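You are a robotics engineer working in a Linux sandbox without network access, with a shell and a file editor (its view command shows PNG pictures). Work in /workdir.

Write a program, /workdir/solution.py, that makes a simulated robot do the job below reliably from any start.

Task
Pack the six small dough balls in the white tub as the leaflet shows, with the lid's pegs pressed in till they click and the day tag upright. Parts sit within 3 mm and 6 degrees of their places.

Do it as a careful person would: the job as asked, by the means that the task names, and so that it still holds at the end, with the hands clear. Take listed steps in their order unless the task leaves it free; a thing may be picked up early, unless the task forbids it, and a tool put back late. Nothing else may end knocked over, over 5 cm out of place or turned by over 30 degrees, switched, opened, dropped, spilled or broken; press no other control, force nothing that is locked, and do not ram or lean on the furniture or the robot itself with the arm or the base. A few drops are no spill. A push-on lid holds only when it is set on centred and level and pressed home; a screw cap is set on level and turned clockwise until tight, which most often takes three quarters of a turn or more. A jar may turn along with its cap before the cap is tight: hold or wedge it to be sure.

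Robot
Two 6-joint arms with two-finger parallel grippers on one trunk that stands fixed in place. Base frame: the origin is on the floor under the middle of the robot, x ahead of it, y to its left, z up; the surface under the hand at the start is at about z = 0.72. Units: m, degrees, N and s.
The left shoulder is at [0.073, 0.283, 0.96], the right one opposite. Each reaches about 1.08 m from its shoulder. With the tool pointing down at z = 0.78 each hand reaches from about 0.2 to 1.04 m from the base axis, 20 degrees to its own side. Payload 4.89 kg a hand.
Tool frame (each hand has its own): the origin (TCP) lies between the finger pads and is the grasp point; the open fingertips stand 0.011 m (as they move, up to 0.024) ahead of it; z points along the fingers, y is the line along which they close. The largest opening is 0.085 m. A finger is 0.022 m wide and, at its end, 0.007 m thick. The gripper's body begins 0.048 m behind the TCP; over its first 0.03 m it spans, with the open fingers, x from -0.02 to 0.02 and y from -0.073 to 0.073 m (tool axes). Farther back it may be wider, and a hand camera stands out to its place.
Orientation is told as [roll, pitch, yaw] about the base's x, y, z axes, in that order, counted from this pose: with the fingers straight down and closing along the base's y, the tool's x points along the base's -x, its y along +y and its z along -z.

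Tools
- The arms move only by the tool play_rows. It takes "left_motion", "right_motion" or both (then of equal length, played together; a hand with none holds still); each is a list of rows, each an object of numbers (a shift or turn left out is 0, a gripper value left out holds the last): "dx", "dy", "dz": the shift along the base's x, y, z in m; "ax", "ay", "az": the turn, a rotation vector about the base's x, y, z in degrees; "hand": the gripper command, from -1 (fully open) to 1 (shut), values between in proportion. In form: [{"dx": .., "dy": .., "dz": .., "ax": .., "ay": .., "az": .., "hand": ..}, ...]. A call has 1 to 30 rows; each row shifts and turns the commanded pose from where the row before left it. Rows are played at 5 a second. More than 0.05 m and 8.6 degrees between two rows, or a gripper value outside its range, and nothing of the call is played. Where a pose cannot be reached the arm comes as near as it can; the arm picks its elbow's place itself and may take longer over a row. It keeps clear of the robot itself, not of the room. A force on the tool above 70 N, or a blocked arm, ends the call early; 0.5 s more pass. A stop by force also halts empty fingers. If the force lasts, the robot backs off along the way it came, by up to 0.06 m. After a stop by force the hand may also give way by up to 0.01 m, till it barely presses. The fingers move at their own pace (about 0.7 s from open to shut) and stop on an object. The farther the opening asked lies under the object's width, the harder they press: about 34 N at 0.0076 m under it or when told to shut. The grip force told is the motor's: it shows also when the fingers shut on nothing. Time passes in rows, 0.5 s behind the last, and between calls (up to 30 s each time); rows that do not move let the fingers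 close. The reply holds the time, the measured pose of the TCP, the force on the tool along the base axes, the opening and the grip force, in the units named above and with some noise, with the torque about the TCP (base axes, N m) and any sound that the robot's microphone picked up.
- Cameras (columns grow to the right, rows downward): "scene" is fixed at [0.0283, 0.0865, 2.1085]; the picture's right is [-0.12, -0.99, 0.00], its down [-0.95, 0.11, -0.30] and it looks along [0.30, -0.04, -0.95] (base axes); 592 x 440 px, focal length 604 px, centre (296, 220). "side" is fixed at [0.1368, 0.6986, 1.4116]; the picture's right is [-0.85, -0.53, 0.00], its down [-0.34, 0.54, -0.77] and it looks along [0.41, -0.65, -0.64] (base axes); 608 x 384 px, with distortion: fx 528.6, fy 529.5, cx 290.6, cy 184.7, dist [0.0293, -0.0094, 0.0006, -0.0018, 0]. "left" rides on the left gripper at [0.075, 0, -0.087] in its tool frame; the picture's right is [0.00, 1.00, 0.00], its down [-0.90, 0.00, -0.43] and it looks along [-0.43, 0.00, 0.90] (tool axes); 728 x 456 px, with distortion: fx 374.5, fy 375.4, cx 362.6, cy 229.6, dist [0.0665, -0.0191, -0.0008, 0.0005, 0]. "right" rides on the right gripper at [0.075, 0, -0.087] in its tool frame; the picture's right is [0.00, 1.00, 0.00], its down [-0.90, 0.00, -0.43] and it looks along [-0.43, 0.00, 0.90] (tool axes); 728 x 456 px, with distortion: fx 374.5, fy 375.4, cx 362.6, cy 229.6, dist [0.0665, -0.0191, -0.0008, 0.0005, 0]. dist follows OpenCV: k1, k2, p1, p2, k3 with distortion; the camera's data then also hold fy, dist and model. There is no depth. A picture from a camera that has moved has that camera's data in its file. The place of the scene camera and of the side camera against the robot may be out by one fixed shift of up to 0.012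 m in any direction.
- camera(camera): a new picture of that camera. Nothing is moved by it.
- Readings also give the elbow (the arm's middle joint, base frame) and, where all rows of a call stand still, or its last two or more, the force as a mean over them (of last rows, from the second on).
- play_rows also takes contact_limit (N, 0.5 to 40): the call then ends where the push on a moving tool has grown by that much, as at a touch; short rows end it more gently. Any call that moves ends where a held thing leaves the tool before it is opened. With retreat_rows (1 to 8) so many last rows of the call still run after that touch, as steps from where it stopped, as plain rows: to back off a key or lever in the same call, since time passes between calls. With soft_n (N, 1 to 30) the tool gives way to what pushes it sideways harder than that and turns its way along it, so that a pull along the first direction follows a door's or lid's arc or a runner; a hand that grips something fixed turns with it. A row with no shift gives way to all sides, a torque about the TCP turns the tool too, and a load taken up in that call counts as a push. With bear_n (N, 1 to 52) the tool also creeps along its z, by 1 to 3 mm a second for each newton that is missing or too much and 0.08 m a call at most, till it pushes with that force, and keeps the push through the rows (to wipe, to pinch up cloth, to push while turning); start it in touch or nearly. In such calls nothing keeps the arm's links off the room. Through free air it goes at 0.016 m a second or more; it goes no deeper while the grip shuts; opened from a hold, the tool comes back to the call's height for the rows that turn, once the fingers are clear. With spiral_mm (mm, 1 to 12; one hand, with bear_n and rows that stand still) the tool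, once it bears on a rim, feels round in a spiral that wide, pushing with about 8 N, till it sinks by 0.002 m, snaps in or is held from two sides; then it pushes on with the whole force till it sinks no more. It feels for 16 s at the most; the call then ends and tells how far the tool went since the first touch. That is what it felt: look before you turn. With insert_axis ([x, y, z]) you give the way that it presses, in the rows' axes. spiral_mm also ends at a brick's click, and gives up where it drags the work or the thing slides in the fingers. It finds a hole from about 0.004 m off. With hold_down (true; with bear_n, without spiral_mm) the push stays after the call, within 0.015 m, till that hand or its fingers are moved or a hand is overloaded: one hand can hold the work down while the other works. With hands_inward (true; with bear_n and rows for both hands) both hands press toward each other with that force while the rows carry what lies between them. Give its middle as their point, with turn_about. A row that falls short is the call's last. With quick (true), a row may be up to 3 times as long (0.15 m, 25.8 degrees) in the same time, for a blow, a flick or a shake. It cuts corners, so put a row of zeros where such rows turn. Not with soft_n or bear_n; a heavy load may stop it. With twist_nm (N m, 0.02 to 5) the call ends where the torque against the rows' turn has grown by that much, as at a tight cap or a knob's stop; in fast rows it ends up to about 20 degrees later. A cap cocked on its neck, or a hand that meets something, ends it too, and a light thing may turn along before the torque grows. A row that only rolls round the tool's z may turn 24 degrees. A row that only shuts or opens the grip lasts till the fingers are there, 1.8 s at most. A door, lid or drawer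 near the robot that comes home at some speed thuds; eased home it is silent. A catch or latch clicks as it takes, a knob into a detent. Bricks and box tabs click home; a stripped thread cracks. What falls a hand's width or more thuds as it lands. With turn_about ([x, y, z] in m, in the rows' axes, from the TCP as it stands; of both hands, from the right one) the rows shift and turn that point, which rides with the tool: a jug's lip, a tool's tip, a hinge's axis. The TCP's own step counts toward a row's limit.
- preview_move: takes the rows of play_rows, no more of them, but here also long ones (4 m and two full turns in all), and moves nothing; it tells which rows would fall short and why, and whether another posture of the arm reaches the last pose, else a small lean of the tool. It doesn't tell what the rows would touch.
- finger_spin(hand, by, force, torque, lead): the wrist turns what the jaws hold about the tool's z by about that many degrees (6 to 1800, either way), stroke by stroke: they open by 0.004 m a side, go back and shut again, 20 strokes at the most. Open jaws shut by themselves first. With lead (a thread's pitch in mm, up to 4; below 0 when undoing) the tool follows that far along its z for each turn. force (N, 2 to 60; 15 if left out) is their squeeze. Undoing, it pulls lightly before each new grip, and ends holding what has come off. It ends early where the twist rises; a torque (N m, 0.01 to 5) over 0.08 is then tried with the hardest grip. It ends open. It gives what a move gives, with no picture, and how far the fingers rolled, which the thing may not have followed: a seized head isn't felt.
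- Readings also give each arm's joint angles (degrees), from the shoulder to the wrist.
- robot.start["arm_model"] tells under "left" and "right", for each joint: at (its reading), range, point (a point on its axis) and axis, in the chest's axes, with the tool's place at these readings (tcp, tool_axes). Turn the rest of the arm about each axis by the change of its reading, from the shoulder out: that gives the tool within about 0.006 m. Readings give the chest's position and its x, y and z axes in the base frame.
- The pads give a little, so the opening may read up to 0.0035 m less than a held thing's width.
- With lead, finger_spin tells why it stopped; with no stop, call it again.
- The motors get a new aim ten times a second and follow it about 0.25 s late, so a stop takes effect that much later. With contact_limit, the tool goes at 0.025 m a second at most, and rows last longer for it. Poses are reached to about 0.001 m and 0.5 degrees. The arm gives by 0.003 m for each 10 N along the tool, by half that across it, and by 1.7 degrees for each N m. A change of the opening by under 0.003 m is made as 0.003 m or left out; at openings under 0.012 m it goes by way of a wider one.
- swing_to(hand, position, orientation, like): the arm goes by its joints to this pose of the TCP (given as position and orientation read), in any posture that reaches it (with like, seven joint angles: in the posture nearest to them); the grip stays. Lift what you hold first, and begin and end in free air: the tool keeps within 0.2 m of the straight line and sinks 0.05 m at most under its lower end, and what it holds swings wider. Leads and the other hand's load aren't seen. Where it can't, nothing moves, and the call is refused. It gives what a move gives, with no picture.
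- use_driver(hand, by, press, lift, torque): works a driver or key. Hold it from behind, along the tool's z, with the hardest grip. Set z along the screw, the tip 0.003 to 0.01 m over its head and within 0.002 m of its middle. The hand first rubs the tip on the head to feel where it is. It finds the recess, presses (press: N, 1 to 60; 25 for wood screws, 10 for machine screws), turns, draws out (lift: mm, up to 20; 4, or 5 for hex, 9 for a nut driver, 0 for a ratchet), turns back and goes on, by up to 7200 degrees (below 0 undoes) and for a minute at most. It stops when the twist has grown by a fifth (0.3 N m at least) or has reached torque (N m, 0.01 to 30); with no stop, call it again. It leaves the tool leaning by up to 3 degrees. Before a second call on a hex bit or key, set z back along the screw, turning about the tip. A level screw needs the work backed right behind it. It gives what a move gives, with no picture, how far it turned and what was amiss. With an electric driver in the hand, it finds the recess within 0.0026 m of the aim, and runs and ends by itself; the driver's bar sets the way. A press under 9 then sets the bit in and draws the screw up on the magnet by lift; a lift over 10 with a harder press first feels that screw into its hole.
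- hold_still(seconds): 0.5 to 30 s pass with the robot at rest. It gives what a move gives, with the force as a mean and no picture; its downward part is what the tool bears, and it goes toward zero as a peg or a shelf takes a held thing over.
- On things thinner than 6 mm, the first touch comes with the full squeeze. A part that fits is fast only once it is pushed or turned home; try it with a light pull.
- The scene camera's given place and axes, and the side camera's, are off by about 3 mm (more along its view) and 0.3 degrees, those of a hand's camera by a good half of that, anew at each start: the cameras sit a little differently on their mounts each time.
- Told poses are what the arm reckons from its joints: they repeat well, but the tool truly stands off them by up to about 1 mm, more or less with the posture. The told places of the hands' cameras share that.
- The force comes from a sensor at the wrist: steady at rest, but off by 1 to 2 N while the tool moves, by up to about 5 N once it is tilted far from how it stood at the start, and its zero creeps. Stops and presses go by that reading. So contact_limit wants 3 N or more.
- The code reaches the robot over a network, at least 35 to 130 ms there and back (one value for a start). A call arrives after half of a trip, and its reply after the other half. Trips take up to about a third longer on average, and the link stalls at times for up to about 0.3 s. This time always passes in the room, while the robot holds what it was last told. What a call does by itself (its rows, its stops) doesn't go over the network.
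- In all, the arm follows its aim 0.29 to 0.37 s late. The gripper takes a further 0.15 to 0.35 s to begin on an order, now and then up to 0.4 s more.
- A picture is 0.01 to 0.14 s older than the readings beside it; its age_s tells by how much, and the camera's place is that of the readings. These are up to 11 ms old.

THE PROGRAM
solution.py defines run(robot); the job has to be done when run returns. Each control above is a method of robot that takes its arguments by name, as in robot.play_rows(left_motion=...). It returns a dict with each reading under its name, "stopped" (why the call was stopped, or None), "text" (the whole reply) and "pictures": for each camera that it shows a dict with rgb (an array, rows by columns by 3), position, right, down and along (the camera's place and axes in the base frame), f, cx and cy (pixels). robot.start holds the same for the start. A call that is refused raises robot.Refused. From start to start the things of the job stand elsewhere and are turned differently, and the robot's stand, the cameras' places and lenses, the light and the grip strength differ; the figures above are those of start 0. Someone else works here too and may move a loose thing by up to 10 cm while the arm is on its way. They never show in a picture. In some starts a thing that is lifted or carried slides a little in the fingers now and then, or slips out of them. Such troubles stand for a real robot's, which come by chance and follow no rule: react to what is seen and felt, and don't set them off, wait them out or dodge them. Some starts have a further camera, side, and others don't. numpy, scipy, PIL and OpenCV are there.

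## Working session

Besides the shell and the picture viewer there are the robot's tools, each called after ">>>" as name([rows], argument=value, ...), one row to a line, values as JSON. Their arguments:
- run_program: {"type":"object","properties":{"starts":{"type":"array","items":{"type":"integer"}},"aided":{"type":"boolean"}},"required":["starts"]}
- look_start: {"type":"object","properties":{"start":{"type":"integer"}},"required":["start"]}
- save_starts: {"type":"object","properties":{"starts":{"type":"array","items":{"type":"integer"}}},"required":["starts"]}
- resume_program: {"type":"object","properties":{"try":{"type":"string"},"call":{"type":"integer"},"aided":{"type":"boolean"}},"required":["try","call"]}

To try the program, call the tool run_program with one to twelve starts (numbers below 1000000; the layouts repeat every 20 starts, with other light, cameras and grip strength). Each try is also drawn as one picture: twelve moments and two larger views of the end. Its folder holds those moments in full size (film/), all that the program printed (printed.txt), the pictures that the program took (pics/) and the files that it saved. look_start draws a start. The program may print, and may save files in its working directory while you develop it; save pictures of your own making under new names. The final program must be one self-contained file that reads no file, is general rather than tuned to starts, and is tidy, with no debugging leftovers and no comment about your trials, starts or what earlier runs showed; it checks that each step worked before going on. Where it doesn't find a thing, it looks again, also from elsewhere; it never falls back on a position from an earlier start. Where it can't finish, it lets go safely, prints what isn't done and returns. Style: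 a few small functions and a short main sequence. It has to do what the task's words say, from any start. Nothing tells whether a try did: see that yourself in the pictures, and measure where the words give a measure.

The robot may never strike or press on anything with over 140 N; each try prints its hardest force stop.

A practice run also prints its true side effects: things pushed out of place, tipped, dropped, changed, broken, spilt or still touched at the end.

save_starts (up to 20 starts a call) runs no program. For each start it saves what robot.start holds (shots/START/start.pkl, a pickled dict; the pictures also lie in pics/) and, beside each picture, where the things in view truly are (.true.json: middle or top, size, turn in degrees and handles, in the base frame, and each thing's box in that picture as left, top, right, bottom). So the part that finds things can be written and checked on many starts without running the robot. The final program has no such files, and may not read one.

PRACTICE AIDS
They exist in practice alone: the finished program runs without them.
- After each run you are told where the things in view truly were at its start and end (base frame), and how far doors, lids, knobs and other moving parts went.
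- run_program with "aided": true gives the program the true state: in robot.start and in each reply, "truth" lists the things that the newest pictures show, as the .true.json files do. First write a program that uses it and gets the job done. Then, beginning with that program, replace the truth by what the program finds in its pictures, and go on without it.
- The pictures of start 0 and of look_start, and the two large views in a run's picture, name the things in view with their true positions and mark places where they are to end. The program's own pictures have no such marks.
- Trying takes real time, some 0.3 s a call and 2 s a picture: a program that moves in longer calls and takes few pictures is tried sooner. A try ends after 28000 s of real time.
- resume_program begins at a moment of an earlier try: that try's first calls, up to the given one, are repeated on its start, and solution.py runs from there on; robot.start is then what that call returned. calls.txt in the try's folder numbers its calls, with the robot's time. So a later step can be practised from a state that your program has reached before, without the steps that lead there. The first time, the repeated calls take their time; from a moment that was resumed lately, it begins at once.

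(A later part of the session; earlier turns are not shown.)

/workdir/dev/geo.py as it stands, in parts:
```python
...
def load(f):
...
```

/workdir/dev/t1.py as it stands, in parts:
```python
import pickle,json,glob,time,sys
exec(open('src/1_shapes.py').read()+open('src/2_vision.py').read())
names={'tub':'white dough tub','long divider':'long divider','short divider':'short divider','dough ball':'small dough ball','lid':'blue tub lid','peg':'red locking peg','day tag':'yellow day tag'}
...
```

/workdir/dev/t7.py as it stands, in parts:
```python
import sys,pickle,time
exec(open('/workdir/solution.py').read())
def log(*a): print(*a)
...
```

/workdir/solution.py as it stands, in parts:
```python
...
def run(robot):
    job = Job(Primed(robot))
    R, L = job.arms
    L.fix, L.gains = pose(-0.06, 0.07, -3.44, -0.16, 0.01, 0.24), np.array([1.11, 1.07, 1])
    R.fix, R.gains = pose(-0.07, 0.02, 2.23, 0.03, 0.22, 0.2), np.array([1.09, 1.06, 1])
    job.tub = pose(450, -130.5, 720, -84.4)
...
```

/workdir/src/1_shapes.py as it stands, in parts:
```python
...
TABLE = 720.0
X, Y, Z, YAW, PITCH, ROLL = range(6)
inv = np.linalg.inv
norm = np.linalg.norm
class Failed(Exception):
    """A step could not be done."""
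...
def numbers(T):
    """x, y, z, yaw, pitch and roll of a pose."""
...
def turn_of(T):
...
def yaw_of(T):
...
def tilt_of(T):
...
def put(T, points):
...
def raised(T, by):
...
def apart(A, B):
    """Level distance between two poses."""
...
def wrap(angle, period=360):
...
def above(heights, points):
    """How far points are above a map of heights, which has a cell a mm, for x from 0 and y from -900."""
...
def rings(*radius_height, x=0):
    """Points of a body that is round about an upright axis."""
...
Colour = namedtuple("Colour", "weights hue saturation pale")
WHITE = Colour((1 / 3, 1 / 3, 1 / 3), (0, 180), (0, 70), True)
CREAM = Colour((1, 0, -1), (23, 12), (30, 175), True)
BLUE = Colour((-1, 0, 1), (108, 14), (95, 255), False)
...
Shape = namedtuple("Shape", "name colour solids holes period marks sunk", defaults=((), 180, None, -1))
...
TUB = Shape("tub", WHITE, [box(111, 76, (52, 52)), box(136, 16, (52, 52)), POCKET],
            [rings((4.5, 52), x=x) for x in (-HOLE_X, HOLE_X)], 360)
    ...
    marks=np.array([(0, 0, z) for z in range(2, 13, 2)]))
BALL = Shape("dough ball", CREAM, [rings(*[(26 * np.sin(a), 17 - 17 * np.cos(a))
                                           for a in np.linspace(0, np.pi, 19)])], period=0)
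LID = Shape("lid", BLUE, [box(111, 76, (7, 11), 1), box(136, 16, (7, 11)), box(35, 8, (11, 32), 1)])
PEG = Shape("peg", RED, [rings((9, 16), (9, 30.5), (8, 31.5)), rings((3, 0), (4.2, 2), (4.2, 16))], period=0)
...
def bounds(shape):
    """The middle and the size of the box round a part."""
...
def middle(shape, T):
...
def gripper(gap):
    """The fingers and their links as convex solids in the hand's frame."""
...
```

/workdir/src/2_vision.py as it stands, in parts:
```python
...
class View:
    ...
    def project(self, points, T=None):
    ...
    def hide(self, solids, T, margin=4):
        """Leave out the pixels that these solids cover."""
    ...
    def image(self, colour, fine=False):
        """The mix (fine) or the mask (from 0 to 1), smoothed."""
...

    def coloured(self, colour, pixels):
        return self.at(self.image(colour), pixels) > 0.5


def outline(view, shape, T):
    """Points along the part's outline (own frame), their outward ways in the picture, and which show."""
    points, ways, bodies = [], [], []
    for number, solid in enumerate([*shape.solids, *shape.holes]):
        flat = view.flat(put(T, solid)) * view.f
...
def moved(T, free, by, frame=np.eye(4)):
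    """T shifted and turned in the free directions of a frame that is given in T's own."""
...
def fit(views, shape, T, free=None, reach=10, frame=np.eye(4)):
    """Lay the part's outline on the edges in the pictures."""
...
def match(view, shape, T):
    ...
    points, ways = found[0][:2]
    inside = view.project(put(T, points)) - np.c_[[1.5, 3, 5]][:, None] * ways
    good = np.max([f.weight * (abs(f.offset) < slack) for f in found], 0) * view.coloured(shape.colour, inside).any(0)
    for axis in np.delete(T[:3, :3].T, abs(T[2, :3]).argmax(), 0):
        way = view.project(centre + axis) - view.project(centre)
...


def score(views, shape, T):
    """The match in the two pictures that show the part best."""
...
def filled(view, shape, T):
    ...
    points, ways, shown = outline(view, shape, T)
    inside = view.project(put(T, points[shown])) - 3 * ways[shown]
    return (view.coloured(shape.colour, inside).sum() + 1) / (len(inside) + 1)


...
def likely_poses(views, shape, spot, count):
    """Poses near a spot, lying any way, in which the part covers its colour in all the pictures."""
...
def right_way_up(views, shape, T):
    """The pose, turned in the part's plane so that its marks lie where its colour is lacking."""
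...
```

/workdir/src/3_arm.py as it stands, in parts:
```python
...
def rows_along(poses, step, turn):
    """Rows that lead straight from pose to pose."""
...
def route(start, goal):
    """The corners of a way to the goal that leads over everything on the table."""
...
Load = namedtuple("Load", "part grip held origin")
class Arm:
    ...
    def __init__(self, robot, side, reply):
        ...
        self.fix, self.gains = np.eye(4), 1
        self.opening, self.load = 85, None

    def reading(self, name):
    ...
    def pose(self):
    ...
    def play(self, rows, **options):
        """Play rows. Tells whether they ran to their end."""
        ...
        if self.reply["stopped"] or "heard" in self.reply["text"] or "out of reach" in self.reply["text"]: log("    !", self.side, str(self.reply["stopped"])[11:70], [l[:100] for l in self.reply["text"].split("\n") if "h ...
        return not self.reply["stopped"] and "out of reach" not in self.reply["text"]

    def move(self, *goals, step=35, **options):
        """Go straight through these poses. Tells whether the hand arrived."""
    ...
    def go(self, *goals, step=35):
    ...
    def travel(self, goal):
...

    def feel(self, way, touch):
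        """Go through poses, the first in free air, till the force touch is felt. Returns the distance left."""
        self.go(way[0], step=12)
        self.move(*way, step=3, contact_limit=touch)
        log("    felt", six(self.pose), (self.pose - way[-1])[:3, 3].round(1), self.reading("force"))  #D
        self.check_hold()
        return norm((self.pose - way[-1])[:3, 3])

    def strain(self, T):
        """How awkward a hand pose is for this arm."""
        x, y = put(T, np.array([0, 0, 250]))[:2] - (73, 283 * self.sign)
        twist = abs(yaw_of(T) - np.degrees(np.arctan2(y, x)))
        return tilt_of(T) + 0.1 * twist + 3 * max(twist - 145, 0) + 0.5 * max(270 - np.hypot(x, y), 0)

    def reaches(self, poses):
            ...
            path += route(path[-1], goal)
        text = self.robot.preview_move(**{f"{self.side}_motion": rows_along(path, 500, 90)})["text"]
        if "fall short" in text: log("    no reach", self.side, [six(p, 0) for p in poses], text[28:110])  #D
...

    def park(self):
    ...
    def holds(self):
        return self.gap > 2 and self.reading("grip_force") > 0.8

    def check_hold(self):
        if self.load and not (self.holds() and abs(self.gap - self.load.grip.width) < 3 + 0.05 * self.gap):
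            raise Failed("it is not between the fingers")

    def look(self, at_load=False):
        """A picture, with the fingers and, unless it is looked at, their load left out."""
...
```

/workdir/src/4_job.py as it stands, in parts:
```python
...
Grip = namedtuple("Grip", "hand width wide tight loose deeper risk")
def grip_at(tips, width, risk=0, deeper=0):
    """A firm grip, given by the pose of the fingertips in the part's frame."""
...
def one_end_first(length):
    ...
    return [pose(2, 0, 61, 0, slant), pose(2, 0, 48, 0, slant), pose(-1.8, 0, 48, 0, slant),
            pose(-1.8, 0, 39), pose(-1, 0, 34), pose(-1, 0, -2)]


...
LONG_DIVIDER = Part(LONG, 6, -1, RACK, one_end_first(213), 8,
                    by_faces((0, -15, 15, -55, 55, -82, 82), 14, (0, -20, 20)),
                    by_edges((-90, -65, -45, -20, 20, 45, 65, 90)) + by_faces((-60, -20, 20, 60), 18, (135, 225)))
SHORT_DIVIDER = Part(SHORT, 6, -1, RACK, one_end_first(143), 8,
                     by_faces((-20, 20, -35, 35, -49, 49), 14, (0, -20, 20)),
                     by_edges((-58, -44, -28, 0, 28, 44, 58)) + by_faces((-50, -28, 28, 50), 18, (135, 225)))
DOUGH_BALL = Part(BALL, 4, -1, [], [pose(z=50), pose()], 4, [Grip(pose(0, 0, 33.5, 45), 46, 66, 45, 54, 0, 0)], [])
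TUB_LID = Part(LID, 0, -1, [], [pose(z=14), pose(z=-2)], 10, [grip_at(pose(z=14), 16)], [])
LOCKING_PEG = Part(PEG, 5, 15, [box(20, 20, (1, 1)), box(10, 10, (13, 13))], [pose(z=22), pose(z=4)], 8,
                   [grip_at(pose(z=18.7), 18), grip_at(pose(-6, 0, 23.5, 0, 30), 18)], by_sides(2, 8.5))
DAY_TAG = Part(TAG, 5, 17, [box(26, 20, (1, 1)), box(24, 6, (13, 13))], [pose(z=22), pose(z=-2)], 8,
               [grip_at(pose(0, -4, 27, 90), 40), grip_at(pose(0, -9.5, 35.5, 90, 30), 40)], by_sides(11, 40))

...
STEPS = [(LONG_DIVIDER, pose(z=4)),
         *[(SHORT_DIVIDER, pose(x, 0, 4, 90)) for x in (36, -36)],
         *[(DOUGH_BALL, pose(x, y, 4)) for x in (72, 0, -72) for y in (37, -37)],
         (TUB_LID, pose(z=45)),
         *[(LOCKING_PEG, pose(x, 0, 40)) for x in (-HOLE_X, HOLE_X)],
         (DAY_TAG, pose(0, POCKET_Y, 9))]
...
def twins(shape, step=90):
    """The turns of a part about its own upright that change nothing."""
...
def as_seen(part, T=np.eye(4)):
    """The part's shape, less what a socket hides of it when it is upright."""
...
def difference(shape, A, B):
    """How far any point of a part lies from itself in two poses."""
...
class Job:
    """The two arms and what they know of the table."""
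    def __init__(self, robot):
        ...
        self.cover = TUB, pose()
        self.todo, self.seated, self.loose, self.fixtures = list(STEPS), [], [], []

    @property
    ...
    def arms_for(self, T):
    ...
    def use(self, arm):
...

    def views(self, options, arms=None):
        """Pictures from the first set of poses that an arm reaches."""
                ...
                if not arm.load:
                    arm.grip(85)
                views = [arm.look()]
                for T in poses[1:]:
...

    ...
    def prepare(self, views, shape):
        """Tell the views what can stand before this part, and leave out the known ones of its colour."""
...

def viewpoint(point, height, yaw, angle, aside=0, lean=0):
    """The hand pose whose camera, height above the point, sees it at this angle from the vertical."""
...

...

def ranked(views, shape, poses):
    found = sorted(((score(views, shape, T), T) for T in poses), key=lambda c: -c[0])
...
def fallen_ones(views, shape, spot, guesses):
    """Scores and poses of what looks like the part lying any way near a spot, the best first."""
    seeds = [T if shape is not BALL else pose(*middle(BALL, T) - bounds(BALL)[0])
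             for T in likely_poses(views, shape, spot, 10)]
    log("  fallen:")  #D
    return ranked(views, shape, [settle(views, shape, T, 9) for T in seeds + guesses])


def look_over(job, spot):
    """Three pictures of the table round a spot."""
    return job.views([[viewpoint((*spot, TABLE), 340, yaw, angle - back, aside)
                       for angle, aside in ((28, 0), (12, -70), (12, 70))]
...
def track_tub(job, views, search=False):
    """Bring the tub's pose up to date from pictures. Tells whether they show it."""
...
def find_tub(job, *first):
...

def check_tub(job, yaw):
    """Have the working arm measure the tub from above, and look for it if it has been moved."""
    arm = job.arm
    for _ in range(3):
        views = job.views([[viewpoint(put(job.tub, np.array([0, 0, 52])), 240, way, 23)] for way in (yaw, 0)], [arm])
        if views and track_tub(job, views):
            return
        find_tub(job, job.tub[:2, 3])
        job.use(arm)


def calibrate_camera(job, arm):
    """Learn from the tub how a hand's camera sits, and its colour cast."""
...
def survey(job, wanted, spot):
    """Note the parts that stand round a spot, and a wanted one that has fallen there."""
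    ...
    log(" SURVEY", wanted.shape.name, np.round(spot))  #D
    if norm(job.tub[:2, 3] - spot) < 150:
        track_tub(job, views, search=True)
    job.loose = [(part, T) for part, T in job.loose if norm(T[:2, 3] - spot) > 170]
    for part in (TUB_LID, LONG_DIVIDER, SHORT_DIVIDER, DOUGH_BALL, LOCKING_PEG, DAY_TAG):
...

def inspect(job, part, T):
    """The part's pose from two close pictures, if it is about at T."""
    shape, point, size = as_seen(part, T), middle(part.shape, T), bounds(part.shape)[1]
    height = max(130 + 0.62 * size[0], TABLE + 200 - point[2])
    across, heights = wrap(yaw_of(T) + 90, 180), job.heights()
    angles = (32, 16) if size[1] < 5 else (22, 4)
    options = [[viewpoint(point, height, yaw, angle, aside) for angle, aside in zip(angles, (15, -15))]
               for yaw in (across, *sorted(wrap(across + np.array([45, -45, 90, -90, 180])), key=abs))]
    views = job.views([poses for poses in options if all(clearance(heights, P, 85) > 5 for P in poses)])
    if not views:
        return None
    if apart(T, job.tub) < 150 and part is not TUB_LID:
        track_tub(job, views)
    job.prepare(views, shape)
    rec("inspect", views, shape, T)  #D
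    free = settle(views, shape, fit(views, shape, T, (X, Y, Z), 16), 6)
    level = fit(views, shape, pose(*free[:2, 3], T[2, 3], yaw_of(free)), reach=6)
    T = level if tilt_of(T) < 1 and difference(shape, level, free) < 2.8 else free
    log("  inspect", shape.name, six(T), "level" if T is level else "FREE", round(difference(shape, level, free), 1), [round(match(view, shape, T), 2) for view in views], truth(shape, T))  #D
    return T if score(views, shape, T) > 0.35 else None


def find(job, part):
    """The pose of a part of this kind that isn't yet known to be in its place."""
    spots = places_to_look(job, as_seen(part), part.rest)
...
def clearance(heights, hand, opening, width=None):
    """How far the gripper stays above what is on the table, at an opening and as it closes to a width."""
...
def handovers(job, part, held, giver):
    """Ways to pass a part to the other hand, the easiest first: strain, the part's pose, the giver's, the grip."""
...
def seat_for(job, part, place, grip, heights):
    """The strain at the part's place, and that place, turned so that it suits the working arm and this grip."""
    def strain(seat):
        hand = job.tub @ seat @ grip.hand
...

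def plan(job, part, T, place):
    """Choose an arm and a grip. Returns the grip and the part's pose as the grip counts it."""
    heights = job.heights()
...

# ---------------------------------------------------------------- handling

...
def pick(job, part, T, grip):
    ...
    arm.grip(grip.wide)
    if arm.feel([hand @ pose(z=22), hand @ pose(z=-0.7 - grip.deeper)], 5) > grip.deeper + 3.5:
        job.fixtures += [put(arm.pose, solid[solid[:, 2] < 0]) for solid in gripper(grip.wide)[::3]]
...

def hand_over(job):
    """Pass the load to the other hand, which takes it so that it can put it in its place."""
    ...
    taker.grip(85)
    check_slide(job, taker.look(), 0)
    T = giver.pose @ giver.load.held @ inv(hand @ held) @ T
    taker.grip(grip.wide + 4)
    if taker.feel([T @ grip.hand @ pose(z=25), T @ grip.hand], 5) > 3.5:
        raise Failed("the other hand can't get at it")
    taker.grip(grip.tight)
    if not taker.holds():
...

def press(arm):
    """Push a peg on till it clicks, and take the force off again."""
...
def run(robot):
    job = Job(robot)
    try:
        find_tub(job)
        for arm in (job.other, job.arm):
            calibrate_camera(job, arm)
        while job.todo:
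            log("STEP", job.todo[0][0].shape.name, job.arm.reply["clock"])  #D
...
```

```bash
cd /workdir; cp -r src dev/src_v2; python - <<'EOF'
import re
def sub(path, old, new, count=1):
    s=open(path).read(); assert s.count(old)>=1,(path,old[:60]); open(path,'w').write(s.replace(old,new,count))
def cut(path, start, end, new):
    s=open(path).read(); a=s.index(start); b=s.index(end,a) if end else len(s); open(path,'w').write(s[:a]+new+s[b:])
S,V,A,J=('src/1_shapes.py','src/2_vision.py','src/3_arm.py','src/4_job.py')
sub(S,'CREAM = Colour((1, 0, -1),','CREAM = Colour((1, 0, -0.3),')
cut(S,'BALL = Shape(','LID = Shape','''BALL = Shape("dough ball", CREAM, [rings((10, 0), (19, 3.3), (22, 6), (24.3, 9.3), (25.6, 12.7), (26, 16), (25.6, 19.5),
                                         (24.3, 23), (22, 26), (17, 30), (10, 32.8), (0, 34))], period=0)
''')
sub(V,'''    def coloured(self, colour, pixels):
        return self.at(self.image(colour), pixels) > 0.5
''','''    def coloured(self, colour, pixels):
        return self.at(self.image(colour), pixels) > 0.5

    def lined(self, colour, points, ways):
        """Which points of an outline have the colour on their inner side."""
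        depths = np.array([1.5, 3, 5, 10, 16, 24][:6 if colour.pale else 3])
        return self.coloured(colour, self.project(points) - depths[:, None, None] * ways).any(0)
''')
sub(V,'''    inside = view.project(put(T, points)) - np.c_[[1.5, 3, 5]][:, None] * ways
    good = np.max([f.weight * (abs(f.offset) < slack) for f in found], 0) * view.coloured(shape.colour, inside).any(0)
''','''    good = np.max([f.weight * (abs(f.offset) < slack) for f in found], 0) * view.lined(shape.colour, put(T, points), ways)
''')
sub(V,'''    inside = view.project(put(T, points[shown])) - 3 * ways[shown]
    return (view.coloured(shape.colour, inside).sum() + 1) / (len(inside) + 1)
''','''    return (view.lined(shape.colour, put(T, points[shown]), ways[shown]).sum() + 1) / (shown.sum() + 1)
''')
sub(A,'''        return tilt_of(T) + 0.1 * twist + 3 * max(twist - 145, 0) + 0.5 * max(270 - np.hypot(x, y), 0)
''','''        cramp = np.interp(np.hypot(x, y), (0, 230, 270), (500, 8, 0))
        return tilt_of(T) + 0.1 * twist + 3 * max(twist - 145, 0) + cramp
''')
sub(A,'return self.gap > 2 and self.reading("grip_force") > 0.8','return self.gap > 2 and self.reading("grip_force") > 0.4')
sub(A,'''        return not self.reply["stopped"] and''','''        self.clicks += "snap" in self.reply["text"]
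        return not self.reply["stopped"] and''')
sub(A,'self.opening, self.load = 85, None','self.opening, self.load, self.clicks = 85, None, 0')
cut(A,'    def feel(','    def strain','''    def feel(self, way, touch):
        """Go through poses, the first in free air, till the force touch is felt."""
        self.go(way[0], step=12)
        self.move(*way, step=min(0.45 * touch, 3), contact_limit=touch)
        log("    felt", six(self.pose), (self.pose - way[-1])[:3, 3].round(1), self.reading("force"))  #D
        self.check_hold()

    def distance_to(self, T):
        return norm((self.pose - T)[:3, 3])

''')
sub(J,'pose(-1, 0, 34), pose(-1, 0, -2)]','pose(-1, 0, 34), pose(-1, 0, -5)]')
sub(J,'[pose(z=14), pose(z=-2)], 10','[pose(z=22), pose(z=-5)], 10')
sub(J,'[pose(z=22), pose(z=-2)], 8,\n               [grip_at(pose(0, -4','[pose(z=26), pose(z=-5)], 8,\n               [grip_at(pose(0, -4')
sub(J,'[pose(z=22), pose(z=4)], 8','[pose(z=26), pose(z=3)], 8')
sub(J,'[pose(z=50), pose()], 4, [Grip(pose(0, 0, 33.5, 45), 46, 66, 45, 54, 0, 0)]','[pose(z=55), pose(z=-0.5)], 4, [Grip(pose(0, 0, 33, 45), 45, 64, 45, 54, 0, 0)]')
sub(J,'self.todo, self.seated, self.loose, self.fixtures = list(STEPS), [], [], []','self.todo, self.seated, self.loose, self.fixtures = list(STEPS), [], [], []\n        self.ball_fell = False')
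sub(J,'def views(self, options, arms=None):','def views(self, options, arms=None, opening=85):')
sub(J,'                    arm.grip(85)\n                views = [arm','                    arm.grip(opening)\n                views = [arm')
cut(J,'def viewpoint(','def ranked(','''def viewpoint(point, height, yaw, angle, aside=0):
    """The hand pose whose camera, height above the point, sees it at this angle from the vertical."""
    return pose(*point, yaw) @ pose(75 - height * np.tan(np.radians(angle)), aside, height - 87.5)


def settle(views, shape, T, reach):
    """Fit a part that may lie any way."""
    free = range(6) if shape.period else (X, Y, Z, PITCH, ROLL)
    T = fit(views, shape, right_way_up(views, shape, T), free, reach, pose(*bounds(shape)[0]))
    return right_way_up(views, shape, T)


''')
cut(J,'    seeds = [T if shape is not BALL','\n\ndef look_over','''    log("  fallen:")  #D
    return ranked(views, shape, [settle(views, shape, T, 9) for T in likely_poses(views, shape, spot, 10) + guesses])
''')
cut(J,'def check_tub(','def calibrate_camera','''def check_tub(job, yaw):
    """Have the working arm measure the tub from above."""
    views = job.views([[viewpoint(put(job.tub, np.array([0, 0, 52])), 260, way, 26 if abs(way) > 50 else 20)]
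                       for way in (yaw, 0)], [job.arm])
    if not (views and track_tub(job, views)):
        raise Failed("the tub is not where it was")


''')
sub(J,'''    if norm(job.tub[:2, 3] - spot) < 150:
        track_tub(job, views, search=True)
''','')
cut(J,'def inspect(','def find(job','''def inspect(job, part, T):
    """The part's pose from two close pictures, if it is about at T."""
    shape, point, heights = as_seen(part, T), middle(part.shape, T), job.heights()
    height = max(130 + 0.5 * bounds(shape)[1][0], TABLE + 200 - point[2])
    along = wrap(yaw_of(T), 180) if shape.period else 0
    options = [[viewpoint(point, height, wrap(along + turn), 22, height * aside) for aside in asides]
               for turn in (0, 180, 90, -90) for asides in ((0.4, -0.4), (0.7, 0), (0, -0.7))]
    views = job.views([poses for poses in options if abs(yaw_of(poses[0])) < 130
                       and all(clearance(heights, P, 12) > 5 for P in poses)], opening=12)
    if not views:
        return None
    if apart(T, job.tub) < 150 and part is not TUB_LID:
        track_tub(job, views)
    job.prepare(views, shape)
    rec("inspect", views, shape, T)  #D
    free = settle(views, shape, fit(views, shape, T, (X, Y, Z), 16), 6)
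    level = fit(views, shape, pose(*middle(shape, free)[:2], T[2, 3], yaw_of(free)), reach=6)
    values = [score(views, shape, P) for P in (level, free)]
    T = level if tilt_of(T) < 1 and values[0] > values[1] - 0.12 else free
    log("  inspect", shape.name, six(T), "level" if T is level else "FREE", round(difference(shape, level, free), 1), np.round(values, 2), truth(shape, T))  #D
    return T if max(values) > 0.35 else None


''')
cut(J,'def plan(','# ---------------------------------------------------------------- handling','''def ways_to_count(job, part, T):
    """The poses in which a part at T may be taken to be, each with its risk. A ball need not be taken level."""
    shape = part.shape
    if shape is BALL:
        return [(pose(*middle(BALL, T), yaw) @ pose(yaw=45, pitch=lean) @ pose(0, 0, -17, -45), 3 * abs(lean))
                for yaw in range(0, 360, 15) for lean in (0, 7, 15)]
    if not shape.period:
        T = T @ pose(yaw=np.degrees(np.arctan2(-T[2, 0], T[2, 1]))) if tilt_of(T) > 10 else pose(*T[:3, 3])
    return [(T @ twin, 0) for twin in twins(shape, 15)]


def plan(job, part, T, place):
    """Choose an arm and a grip. Returns the grip and the part's pose as the grip counts it."""
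    heights = job.heights()
    roomy = cv2.dilate(heights, np.ones((9, 9), np.uint8))
    for arm in job.arms_for(T):
        job.use(arm)
        options = []
        for grip, (P, risk) in itertools.product(part.grips + part.pickups, ways_to_count(job, part, T)):
            hand = P @ grip.hand
            if tilt_of(hand) > 50 or clearance(heights, hand, grip.wide, grip.width) < -0.8:
                continue
            if any(grip is g for g in part.grips):
                strain, seat = seat_for(job, part, place, grip, heights)
                then = job.tub @ seat @ grip.hand
            else:
                strain, _, then, _ = [*handovers(job, part, inv(grip.hand), arm), (500, None, hand, None)][0]
            strain += arm.strain(hand) + risk + grip.risk + 30 * (clearance(roomy, hand, grip.wide, grip.width) < -0.8)
            options.append((strain, grip, P, [hand @ pose(z=50), hand, then]))
        log("  options", arm.side, len(options), *[f"{o[0]:.0f}{six(o[1].hand, 0)}" for o in sorted(options, key=lambda o: o[0])[:2]])  #D
        for strain, grip, P, poses in sorted(options, key=lambda option: option[0])[:40]:
            if strain < 500 and arm.reaches(poses):
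                return grip, P, yaw_of(poses[2])
    raise Failed(f"no hand can get at the {part.shape.name}")


''')
cut(J,'    if arm.feel([hand @ pose(z=22)','def hand_over(','''    end = hand @ pose(z=-0.7 - grip.deeper)
    arm.feel([hand @ pose(z=22), end], min(part.touch, 5))
    if arm.distance_to(end) > grip.deeper + 3.5:
        job.fixtures += [put(arm.pose, solid[solid[:, 2] < 0]) for solid in gripper(grip.wide)[::3]]
        raise Failed("something is in the fingers' way")
    for opening in range(grip.tight, max(grip.tight - 13, -1), -3):
        arm.grip(opening)
        if arm.reading("grip_force") > 1:
            break
    log("  gripped", arm.opening, round(arm.gap, 1), arm.reading("grip_force"), arm.reading("force")); grasped(arm)  #D
    offset = numbers(inv(hand) @ arm.pose)
    arm.load = Load(part, grip, inv(grip.hand @ pose(offset[X], 0, offset[Z])), seen)
    arm.check_hold()
    arm.go(raised(arm.pose, 20), step=8)
    arm.go(clear_of_all(job, arm.pose), step=20)


def measure_load(job, side_view, doubt):
    """Measure the load's pose in the working hand afresh, and take it if it is off by more than the doubt."""
    arm, (part, _, held, _) = job.arm, job.arm.load
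    views = [arm.look(at_load=True), side_view]
    hand, shape, pads = views[0].hand, part.shape, inv(held) @ pose(z=-15)
    job.prepare(views[:1], shape)
    side = put(inv(hand), side_view.T[:3, 3])[1]
    side_view.hide([solid for solid in gripper(arm.gap) if solid[:, 1].mean() * side > 0], hand, margin=3)
    rec("slide", views, shape, hand, held)  #D
    guesses = [moved(hand @ held, (Z, PITCH), by, pads) for by in itertools.product((0, -10), (0, -12, 12))]
    value, seen = ranked(views[1:], shape, [fit(views[1:], shape, T, (X, Z, PITCH), 12, pads) for T in guesses])[0]
    seen = fit(views, shape, seen, (X, Z, PITCH), 2.5, pads)
    log("  in hand", round(difference(shape, seen, hand @ held), 1), (inv(hand) @ np.r_[middle(shape, seen) - middle(shape, hand @ held), 0])[:3].round(1), numbers(inv(hand) @ seen @ inv(held))[4].round(1), round(value, 2), inhand(arm, shape, held))  #D
    if value > 0.4 and difference(shape, seen, hand @ held) > doubt:
        arm.load = arm.load._replace(held=inv(hand) @ seen)


def check_slide(job):
    """Show the load to the other hand's camera, which looks at it level, to see whether it has slid."""
    arm, other = job.arm, job.other
    arm.travel(pose(*job.tub[:2, 3], TABLE + 180, 0, numbers(arm.pose)[PITCH]))
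    point = middle(arm.load.part.shape, arm.pose @ arm.load.held)
    beside = pose(*point, -90 * other.sign) @ pose(-150, 0, 54, 0, -65)
    if other.reaches([beside]):
        other.grip(85)
        other.travel(beside)
        view = other.look()
        other.go(other.home)
        measure_load(job, view, 2)


''')
sub(J,'check_slide(job, taker.look(), 0)','measure_load(job, taker.look(), 0)')
sub(J,'''    if taker.feel([T @ grip.hand @ pose(z=25), T @ grip.hand], 5) > 3.5:
''','''    taker.feel([T @ grip.hand @ pose(z=25), T @ grip.hand], 5)
    if taker.distance_to(T @ grip.hand) > 3.5:
''')
cut(J,'def press(',None,'''def press(arm, clicks):
    """Push a peg on till one more click has been heard, and take the force off again."""
    for _ in range(10):
        if arm.clicks > clicks or arm.reading("force")[2] > 45:
            break
        arm.move(raised(arm.pose, -2))
        log("    press", round(arm.pose[2, 3], 1), arm.reading("force"))  #D
    arm.move(raised(arm.pose, 0.27 * arm.reading("force")[2]))


def put_in(job, place):
    """Carry the load to its place, lower it in and let go. Tells whether it clicked."""
    arm, (part, grip, _, _), clicks = job.arm, job.arm.load, job.arm.clicks
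    _, seat = seat_for(job, part, place, grip, job.heights())
    for attempt in range(3):
        if attempt:
            check_slide(job)
            if part is not TUB_LID:
                check_tub(job, yaw_of(job.tub @ seat @ grip.hand))
        home, *way = [job.tub @ seat @ T @ inv(arm.load.held) for T in (pose(), *part.way)]
        practice_drop(job, clear_of_all(job, way[0]))  #D
        arm.go(clear_of_all(job, way[0]))
        arm.feel(way, part.touch)
        if part is LOCKING_PEG and arm.distance_to(home) < 7:
            press(arm, clicks)
        log("    depth", (arm.pose - home)[:3, 3].round(1), arm.clicks - clicks)  #D
        if arm.clicks > clicks and part is LOCKING_PEG or arm.distance_to(home) < 3.3:
            arm.load = None
            arm.grip(grip.loose)
            arm.go(raised(arm.pose, 45), step=10)
            return arm.clicks > clicks
        arm.go(clear_of_all(job, arm.pose), step=10)
    raise Failed("it doesn't go in")


def coax(job, T, place):
    """Nudge a ball to the middle of its cell, with a light pinch along each diagonal."""
    arm = job.arm
    check_tub(job, 0)
    hands = [job.tub @ place @ pose(yaw=yaw) for yaw in (45, 135)]
    for off, hand in sorted(((abs(put(inv(H), middle(BALL, T))[1]), H) for H in hands), key=lambda c: -c[0]):
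        height, pinch = (np.interp(off, (0, 3, 6, 12), by) for by in ((36, 42, 46, 50), (46, 44, 41, 36)))
        arm.grip(53)
        arm.go(raised(hand, 80))
        arm.feel([raised(hand, 70), raised(hand, height)], 3)
        arm.grip(pinch)
        log("    coax", round(off, 1), arm.reading("grip_force"), arm.reading("force"))  #D
        arm.grip(53)
        arm.go(raised(hand, 80), step=10)


def let_go(job):
    """Set down what a hand still holds where it was taken from, and draw the hands back."""
    for arm in sorted(job.arms, key=lambda arm: bool(arm.load)):
        if arm.load and arm.holds():
            job.use(arm)
            down = arm.load.origin @ inv(arm.load.held)
            arm.move(*route(arm.pose, raised(down, 30)))
            arm.move(down, step=1.8, contact_limit=4)
            job.loose.append((arm.load.part, arm.load.origin))
        arm.load = None
        if apart(arm.pose, arm.home) > 10:
            arm.grip(min(max(arm.opening, arm.gap + 8), 85))
            arm.move(arm.pose @ pose(z=50), step=15)


def sits(part, T, place):
    """Whether a part's pose is that of its place."""
    off = norm(middle(part.shape, T) - middle(part.shape, place))
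    turn = min(norm(turn_of(inv(place @ twin) @ T)) for twin in twins(part.shape)) if part.shape.period else tilt_of(T)
    log("  SITS?", (put(inv(place), middle(part.shape, T)) - bounds(part.shape)[0]).round(1), round(turn, 1)) if off < 20 else None  #D
    return off < 2.6 and turn < 6


def bring(job, part, T, place):
    """Move a part from its pose T to its place. Returns the pose in which it is then seen, if it is."""
    if part is DOUGH_BALL and apart(T, job.tub @ place) < 35 and middle(BALL, T)[2] < TABLE + 38:
        coax(job, T, place)
    else:
        grip, T, yaw = plan(job, part, T, place)
        check_tub(job, yaw)
        pick(job, part, T, grip)
        if not any(grip is g for g in part.grips):
            hand_over(job)
        if put_in(job, place) and part is LOCKING_PEG:
            return job.tub @ place
    return inspect(job, part, job.tub @ place)


def look_again(job, part):
    """After a mishap: empty the hands, and see afresh where the tub and the part are."""
    spot = job.arm.pose[:2, 3]
    job.ball_fell |= part is DOUGH_BALL
    let_go(job)
    find_tub(job, job.tub[:2, 3])
    survey(job, part, spot)
    return find(job, part)


def do_step(job):
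    """Bring the next part to its place, and see that it sits there."""
    part = job.todo[0][0]
    T = find(job, part)
    for _ in range(9):
        free = [number for number, (p, _) in enumerate(job.todo) if p is part]
        number = min(free, key=lambda n: min(norm(middle(part.shape, job.tub @ job.todo[n][1] - T)[:2]), 35))
        place = job.todo[number][1]
        if sits(part, T, job.tub @ place):
            job.seated.append(job.todo.pop(number))
            if part is TUB_LID:
                job.cover = LID, inv(job.tub) @ T
            return
        try:
            if (T := bring(job, part, T, place)) is None:
                raise Failed("it is not in its place")
        except Failed as trouble:
            print(f"{part.shape.name}: {trouble}; looking again")
            log("FAILED", trouble, six(job.arm.pose, 0), job.arm.reply["clock"], since(job.arm))  #D
            T = look_again(job, part)
    raise Failed(f"the {part.shape.name} doesn't get to its place")


def recheck_balls(job):
    """A ball that fell may have pushed others aside: have them all seen to once more."""
    balls = [step for step in job.seated if step[0] is DOUGH_BALL]
    job.seated = [step for step in job.seated if step[0] is not DOUGH_BALL]
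    job.todo[:0] = balls
    job.loose[:0] = [(part, job.tub @ place) for part, place in balls]
    job.ball_fell = False


def run(robot):
    job = Job(robot)
    try:
        find_tub(job)
        for arm in (job.other, job.arm):
            calibrate_camera(job, arm)
        while job.todo:
            if job.ball_fell and job.todo[0][0] is TUB_LID:
                recheck_balls(job)
            log("STEP", job.todo[0][0].shape.name, job.arm.reply["clock"]); keep(job)  #D
            do_step(job)
        print("The tub is packed.")
    except (Failed, robot.Refused) as trouble:
        print(f"Stopped: {trouble}. Not in place:", ", ".join(part.shape.name for part, _ in job.todo))
        let_go(job)
    for arm in job.arms:
        arm.park()
''')
sub(J,'"""Choose an arm and a grip. Returns the grip and the part\'s pose as the grip counts it."""','"""Choose an arm and a grip. Returns the grip, the part\'s pose as it counts it, and the hand\'s later yaw."""')
sub(A,'''abs(self.gap - self.load.grip.width) < 3 + 0.05 * self.gap)''','''abs(self.gap - self.load.grip.width) < 3 + 0.25 * self.opening)''')
sub(A,'''        self.clicks +=''','''        travelled(self)  #D
        self.clicks +=''')
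EOF
cat >> src/5_debug.py <<'EOF'

def grasped(arm): arm.trip = [arm.reply["clock"], 0.0, arm.pose]
def travelled(arm):
    if getattr(arm, "trip", None):
        arm.trip[1] += arm.distance_to(arm.trip[2]); arm.trip[2] = arm.pose
def since(arm):
    return f"| since grasp {arm.reply['clock'] - arm.trip[0]:.1f} s {arm.trip[1]:.0f} mm" if getattr(arm, "trip", None) and arm.load else ""
PARTS = [LONG_DIVIDER, SHORT_DIVIDER, DOUGH_BALL, TUB_LID, LOCKING_PEG, DAY_TAG]
def keep(job):
    index = lambda items: [([p is part for p in PARTS].index(True), T) for part, T in items]
    state = dict(clock=job.arm.reply["clock"], tub=job.tub, cover=(job.cover[0].name, job.cover[1]), todo=index(job.todo), seated=index(job.seated),
                 loose=index(job.loose), fixtures=job.fixtures, cams=[(a.fix, a.gains) for a in job.arms], arm=job.arm.side, opening=[a.opening for a in job.arms])
    with open("states.pkl", "ab") as f: pickle.dump(state, f)
def restore(job, state):
    job.tub, job.cover, job.fixtures = state["tub"], ({"tub": TUB, "lid": LID}[state["cover"][0]], state["cover"][1]), state["fixtures"]
    job.todo, job.seated, job.loose = ([(PARTS[i], T) for i, T in state[k]] for k in ("todo", "seated", "loose"))
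    for a, (a.fix, a.gains), a.opening in zip(job.arms, state["cams"], state["opening"]): pass
    job.arm = job.arms[state["arm"] == "left"]
DROPS, DROPPED, DICE = {}, {}, []
def practice_drop(job, goal):
    arm, name = job.arm, job.arm.load.part.shape.name
    if not DICE: DICE.append(np.random.default_rng(int(abs(job.tub[0, 3] * 1000)) + DROPS.get("seed", 0)))
    chance, most = DROPS.get(name, (0, 0))
    key = (name, len(job.todo))
    if DROPPED.get(key, 0) >= most or DICE[0].random() > chance: return
    DROPPED[key] = DROPPED.get(key, 0) + 1
    rows = rows_along([arm.pose, goal], 35, 8)
    at = int(DICE[0].integers(0, len(rows)))
    rows = rows[:at + 4]
    arm.opening = min(arm.gap + 8, 85)
    rows[max(at - 1, 0)]["hand"] = float(1 - arm.opening / 42.65)
    arm.play(rows[:27] + [{}] * 3)
    log("PRACTICE DROP", name, at, six(inv(job.tub) @ arm.pose, 0))
    arm.check_hold()
EOF
cat > dev/resume.py <<'EOF'
"""python dev/resume.py RUN STEP_INDEX [extra code]: builds a solution.py that goes on from that step; prints the call number."""
import sys,pickle,base64,glob
run,index=sys.argv[1],int(sys.argv[2]); states=[]
with open(f'/workdir/runs/{run}/states.pkl','rb') as f:
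    while True:
        try: states.append(pickle.load(f))
        except EOFError: break
st=states[index]
calls=[l.split() for l in open(f'/workdir/runs/{run}/calls.txt')]
n=max(int(c[0]) for c in calls if float(c[1])<=st['clock']+0.051 and c[3]!='preview_move')
src="".join(open(f).read() for f in sorted(glob.glob('/workdir/src/[1-5]*.py')))
src=src.replace('''    job = Job(robot)
    try:
        find_tub(job)
        for arm in (job.other, job.arm):
            calibrate_camera(job, arm)
''','''    job = Job(Primed(robot))
    restore(job, STATE)
    try:
''')
src+=f"\nimport base64\nSTATE = pickle.loads(base64.b64decode({base64.b64encode(pickle.dumps(st))!r}))\n"+"\n".join(sys.argv[3:])+"\n"
open('/workdir/solution.py','w').write(src); print('call',n,'clock',st['clock'],'todo',[i for i,_ in st['todo']])
EOF
./build.sh
```

```text
1287 solution.py
```

```bash
cd /workdir; ls; cat build.sh; wc -l src/*.py; cat src/1_shapes.py
```

```text
build.sh
dev
pics
runs
shots
show.py
show2.py
solution.py
src
start0
#!/bin/bash
cd /workdir
if [ "$1" = final ]; then cat src/[1-4]*.py | grep -v '#D$' > solution.py; else cat src/[1-5]*.py > solution.py; fi
python -m pyflakes solution.py 2>/dev/null || python -c "import ast;ast.parse(open('solution.py').read())"
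wc -l solution.py
  154 src/1_shapes.py
  308 src/2_vision.py
  121 src/3_arm.py
  623 src/4_job.py
   81 src/5_debug.py
 1287 total
"""Pack the dough tub as its leaflet shows: dividers, balls, lid, pegs, day tag.

Lengths are in mm and angles in degrees; a pose is a 4 x 4 matrix in the base frame.
A hand's frame has its origin at the TCP, the fingers along -z, closing along y, and
the camera on its -x side. A part's frame has its origin under its middle, x along it.
"""
import functools
import itertools
from collections import namedtuple

import cv2
import numpy as np
from scipy.ndimage import map_coordinates
from scipy.optimize import least_squares
from scipy.spatial.transform import Rotation

TABLE = 720.0
X, Y, Z, YAW, PITCH, ROLL = range(6)
inv = np.linalg.inv
norm = np.linalg.norm


class Failed(Exception):
    """A step could not be done."""


# ---------------------------------------------------------------- geometry

def pose(x=0, y=0, z=0, yaw=0, pitch=0, roll=0):
    T = np.eye(4)
    T[:3, :3] = Rotation.from_euler("xyz", [roll, pitch, yaw], degrees=True).as_matrix()
    T[:3, 3] = x, y, z
    return T


def numbers(T):
    """x, y, z, yaw, pitch and roll of a pose."""
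    return np.r_[T[:3, 3], Rotation.from_matrix(T[:3, :3]).as_euler("xyz", degrees=True)[::-1]]


def turn_of(T):
    return Rotation.from_matrix(T[:3, :3]).as_rotvec(degrees=True)


def yaw_of(T):
    return np.degrees(np.arctan2(T[1, 0], T[0, 0]))


def tilt_of(T):
    return np.degrees(np.arccos(np.clip(T[2, 2], -1, 1)))


def put(T, points):
    return points @ T[:3, :3].T + T[:3, 3]


def raised(T, by):
    return pose(z=by) @ T


def apart(A, B):
    """Level distance between two poses."""
    return norm(A[:2, 3] - B[:2, 3])


def wrap(angle, period=360):
    return (angle + period / 2) % period - period / 2


def above(heights, points):
    """How far points are above a map of heights, which has a cell a mm, for x from 0 and y from -900."""
    x, y = np.moveaxis(np.clip(points[..., :2].round() + (0, 900), 0, np.array(heights.shape) - 1).astype(int), -1, 0)
    return points[..., 2] - heights[x, y]


def box(x, y, z, bevel=0):
    """Corner points of a box; each side is a (from, to) pair or a half width."""
    sides = [s if isinstance(s, tuple) else (-s, s) for s in (x, y, z)]
    corners = np.array(list(itertools.product(*[(a + bevel, b - bevel) for a, b in sides])), float)
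    ways = np.array([w for w in itertools.product((-1, 0, 1), repeat=3) if any(w)])
    return np.unique((corners[:, None] + bevel * ways / norm(ways, axis=1)[:, None]).reshape(-1, 3), axis=0)


def rings(*radius_height, x=0):
    """Points of a body that is round about an upright axis."""
    a = np.linspace(0, 2 * np.pi, 36, endpoint=False)
    return np.vstack([np.c_[x + r * np.cos(a), r * np.sin(a), np.full(36, z)] for r, z in radius_height])


# ---------------------------------------------------------------- the parts

# weights: the mix of red, green and blue in which the part stands out from what is round it.
# hue: its middle and spread. pale: whether glare takes the colour away.
Colour = namedtuple("Colour", "weights hue saturation pale")
WHITE = Colour((1 / 3, 1 / 3, 1 / 3), (0, 180), (0, 70), True)
CREAM = Colour((1, 0, -0.3), (23, 12), (30, 175), True)
BLUE = Colour((-1, 0, 1), (108, 14), (95, 255), False)
RED = Colour((1, -1, 0), (0, 9), (120, 255), False)
YELLOW = Colour((0, 1, -1), (26, 7), (120, 255), False)

# solids and holes: convex sets of points. period: the turn after which it looks the same.
# marks: points (notches, print) that lack its colour and so tell which way is up.
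# sunk: the height up to which a socket hides it.
Shape = namedtuple("Shape", "name colour solids holes period marks sunk", defaults=((), 180, None, -1))
POCKET_Y, HOLE_X = -88.3, 124
POCKET = box(23.4, (POCKET_Y - 5.6, POCKET_Y + 5.6), (25, 25))
TUB = Shape("tub", WHITE, [box(111, 76, (52, 52)), box(136, 16, (52, 52)), POCKET],
            [rings((4.5, 52), x=x) for x in (-HOLE_X, HOLE_X)], 360)
LONG = Shape("long divider", BLUE, [box(x, 2, z, 0.5) for x, z in [
    (106.5, (0, 17)), (33.2, (0, 34)), ((38.8, 106.5), (0, 34)), ((-106.5, -38.8), (0, 34))]],
    marks=np.array([(x, 0, z) for x in (-36, 36) for z in range(22, 33, 2)]))
SHORT = Shape("short divider", BLUE, [box(x, 2, z, 0.5) for x, z in [
    (71.5, (17, 34)), ((2.6, 71.5), (0, 34)), ((-71.5, -2.6), (0, 34))]],
    marks=np.array([(0, 0, z) for z in range(2, 13, 2)]))
BALL = Shape("dough ball", CREAM, [rings((10, 0), (19, 3.3), (22, 6), (24.3, 9.3), (25.6, 12.7), (26, 16), (25.6, 19.5),
                                         (24.3, 23), (22, 26), (17, 30), (10, 32.8), (0, 34))], period=0)
LID = Shape("lid", BLUE, [box(111, 76, (7, 11), 1), box(136, 16, (7, 11)), box(35, 8, (11, 32), 1)])
PEG = Shape("peg", RED, [rings((9, 16), (9, 30.5), (8, 31.5)), rings((3, 0), (4.2, 2), (4.2, 16))], period=0)
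TAG = Shape("day tag", YELLOW, [box(20, 2, (0, 46), 0.7)],
            marks=np.array([(x, 0, z) for x in range(-15, 16, 2) for z in range(28, 37, 2)]))


def bounds(shape):
    """The middle and the size of the box round a part."""
    points = np.vstack(shape.solids)
    return (points.min(0) + points.max(0)) / 2, np.ptp(points, axis=0)


def middle(shape, T):
    return put(T, bounds(shape)[0])


def fingertip(gap):
    """How far the fingertips stand ahead of the TCP at an opening."""
    return 24.4 - 13.4 * (gap / 85) ** 3


def gripper(gap):
    """The fingers and their links as convex solids in the hand's frame."""
    tip, h = -fingertip(gap), gap / 2
    solids = [box(11, (h, h + 7), (tip, tip + 38)), box(8, (h, h + 13), (tip + 6, tip + 38)),
              np.vstack([box(15, (h, h + 14), (tip + 39, tip + 39)),
                         box(12, (h + 32, h + 32), (tip + 44, tip + 44)), box(20, (6, 73), (60, 70))])]
    return solids + [s * (1, -1, 1) for s in solids]


@functools.cache
def gripper_points(gap):
    """Points along the edges of the fingers, the gripper's body and its camera."""
    solids = gripper(gap) + [box(40, 40, (80, 250)), box((-100, -40), 22, (75, 110))]
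    return np.vstack([np.linspace(a, b, int(norm(a - b) / 3) + 2) for solid in solids
                      for a, b in itertools.combinations(solid, 2) if (a != b).sum() < 3 or len(solid) > 8])
```

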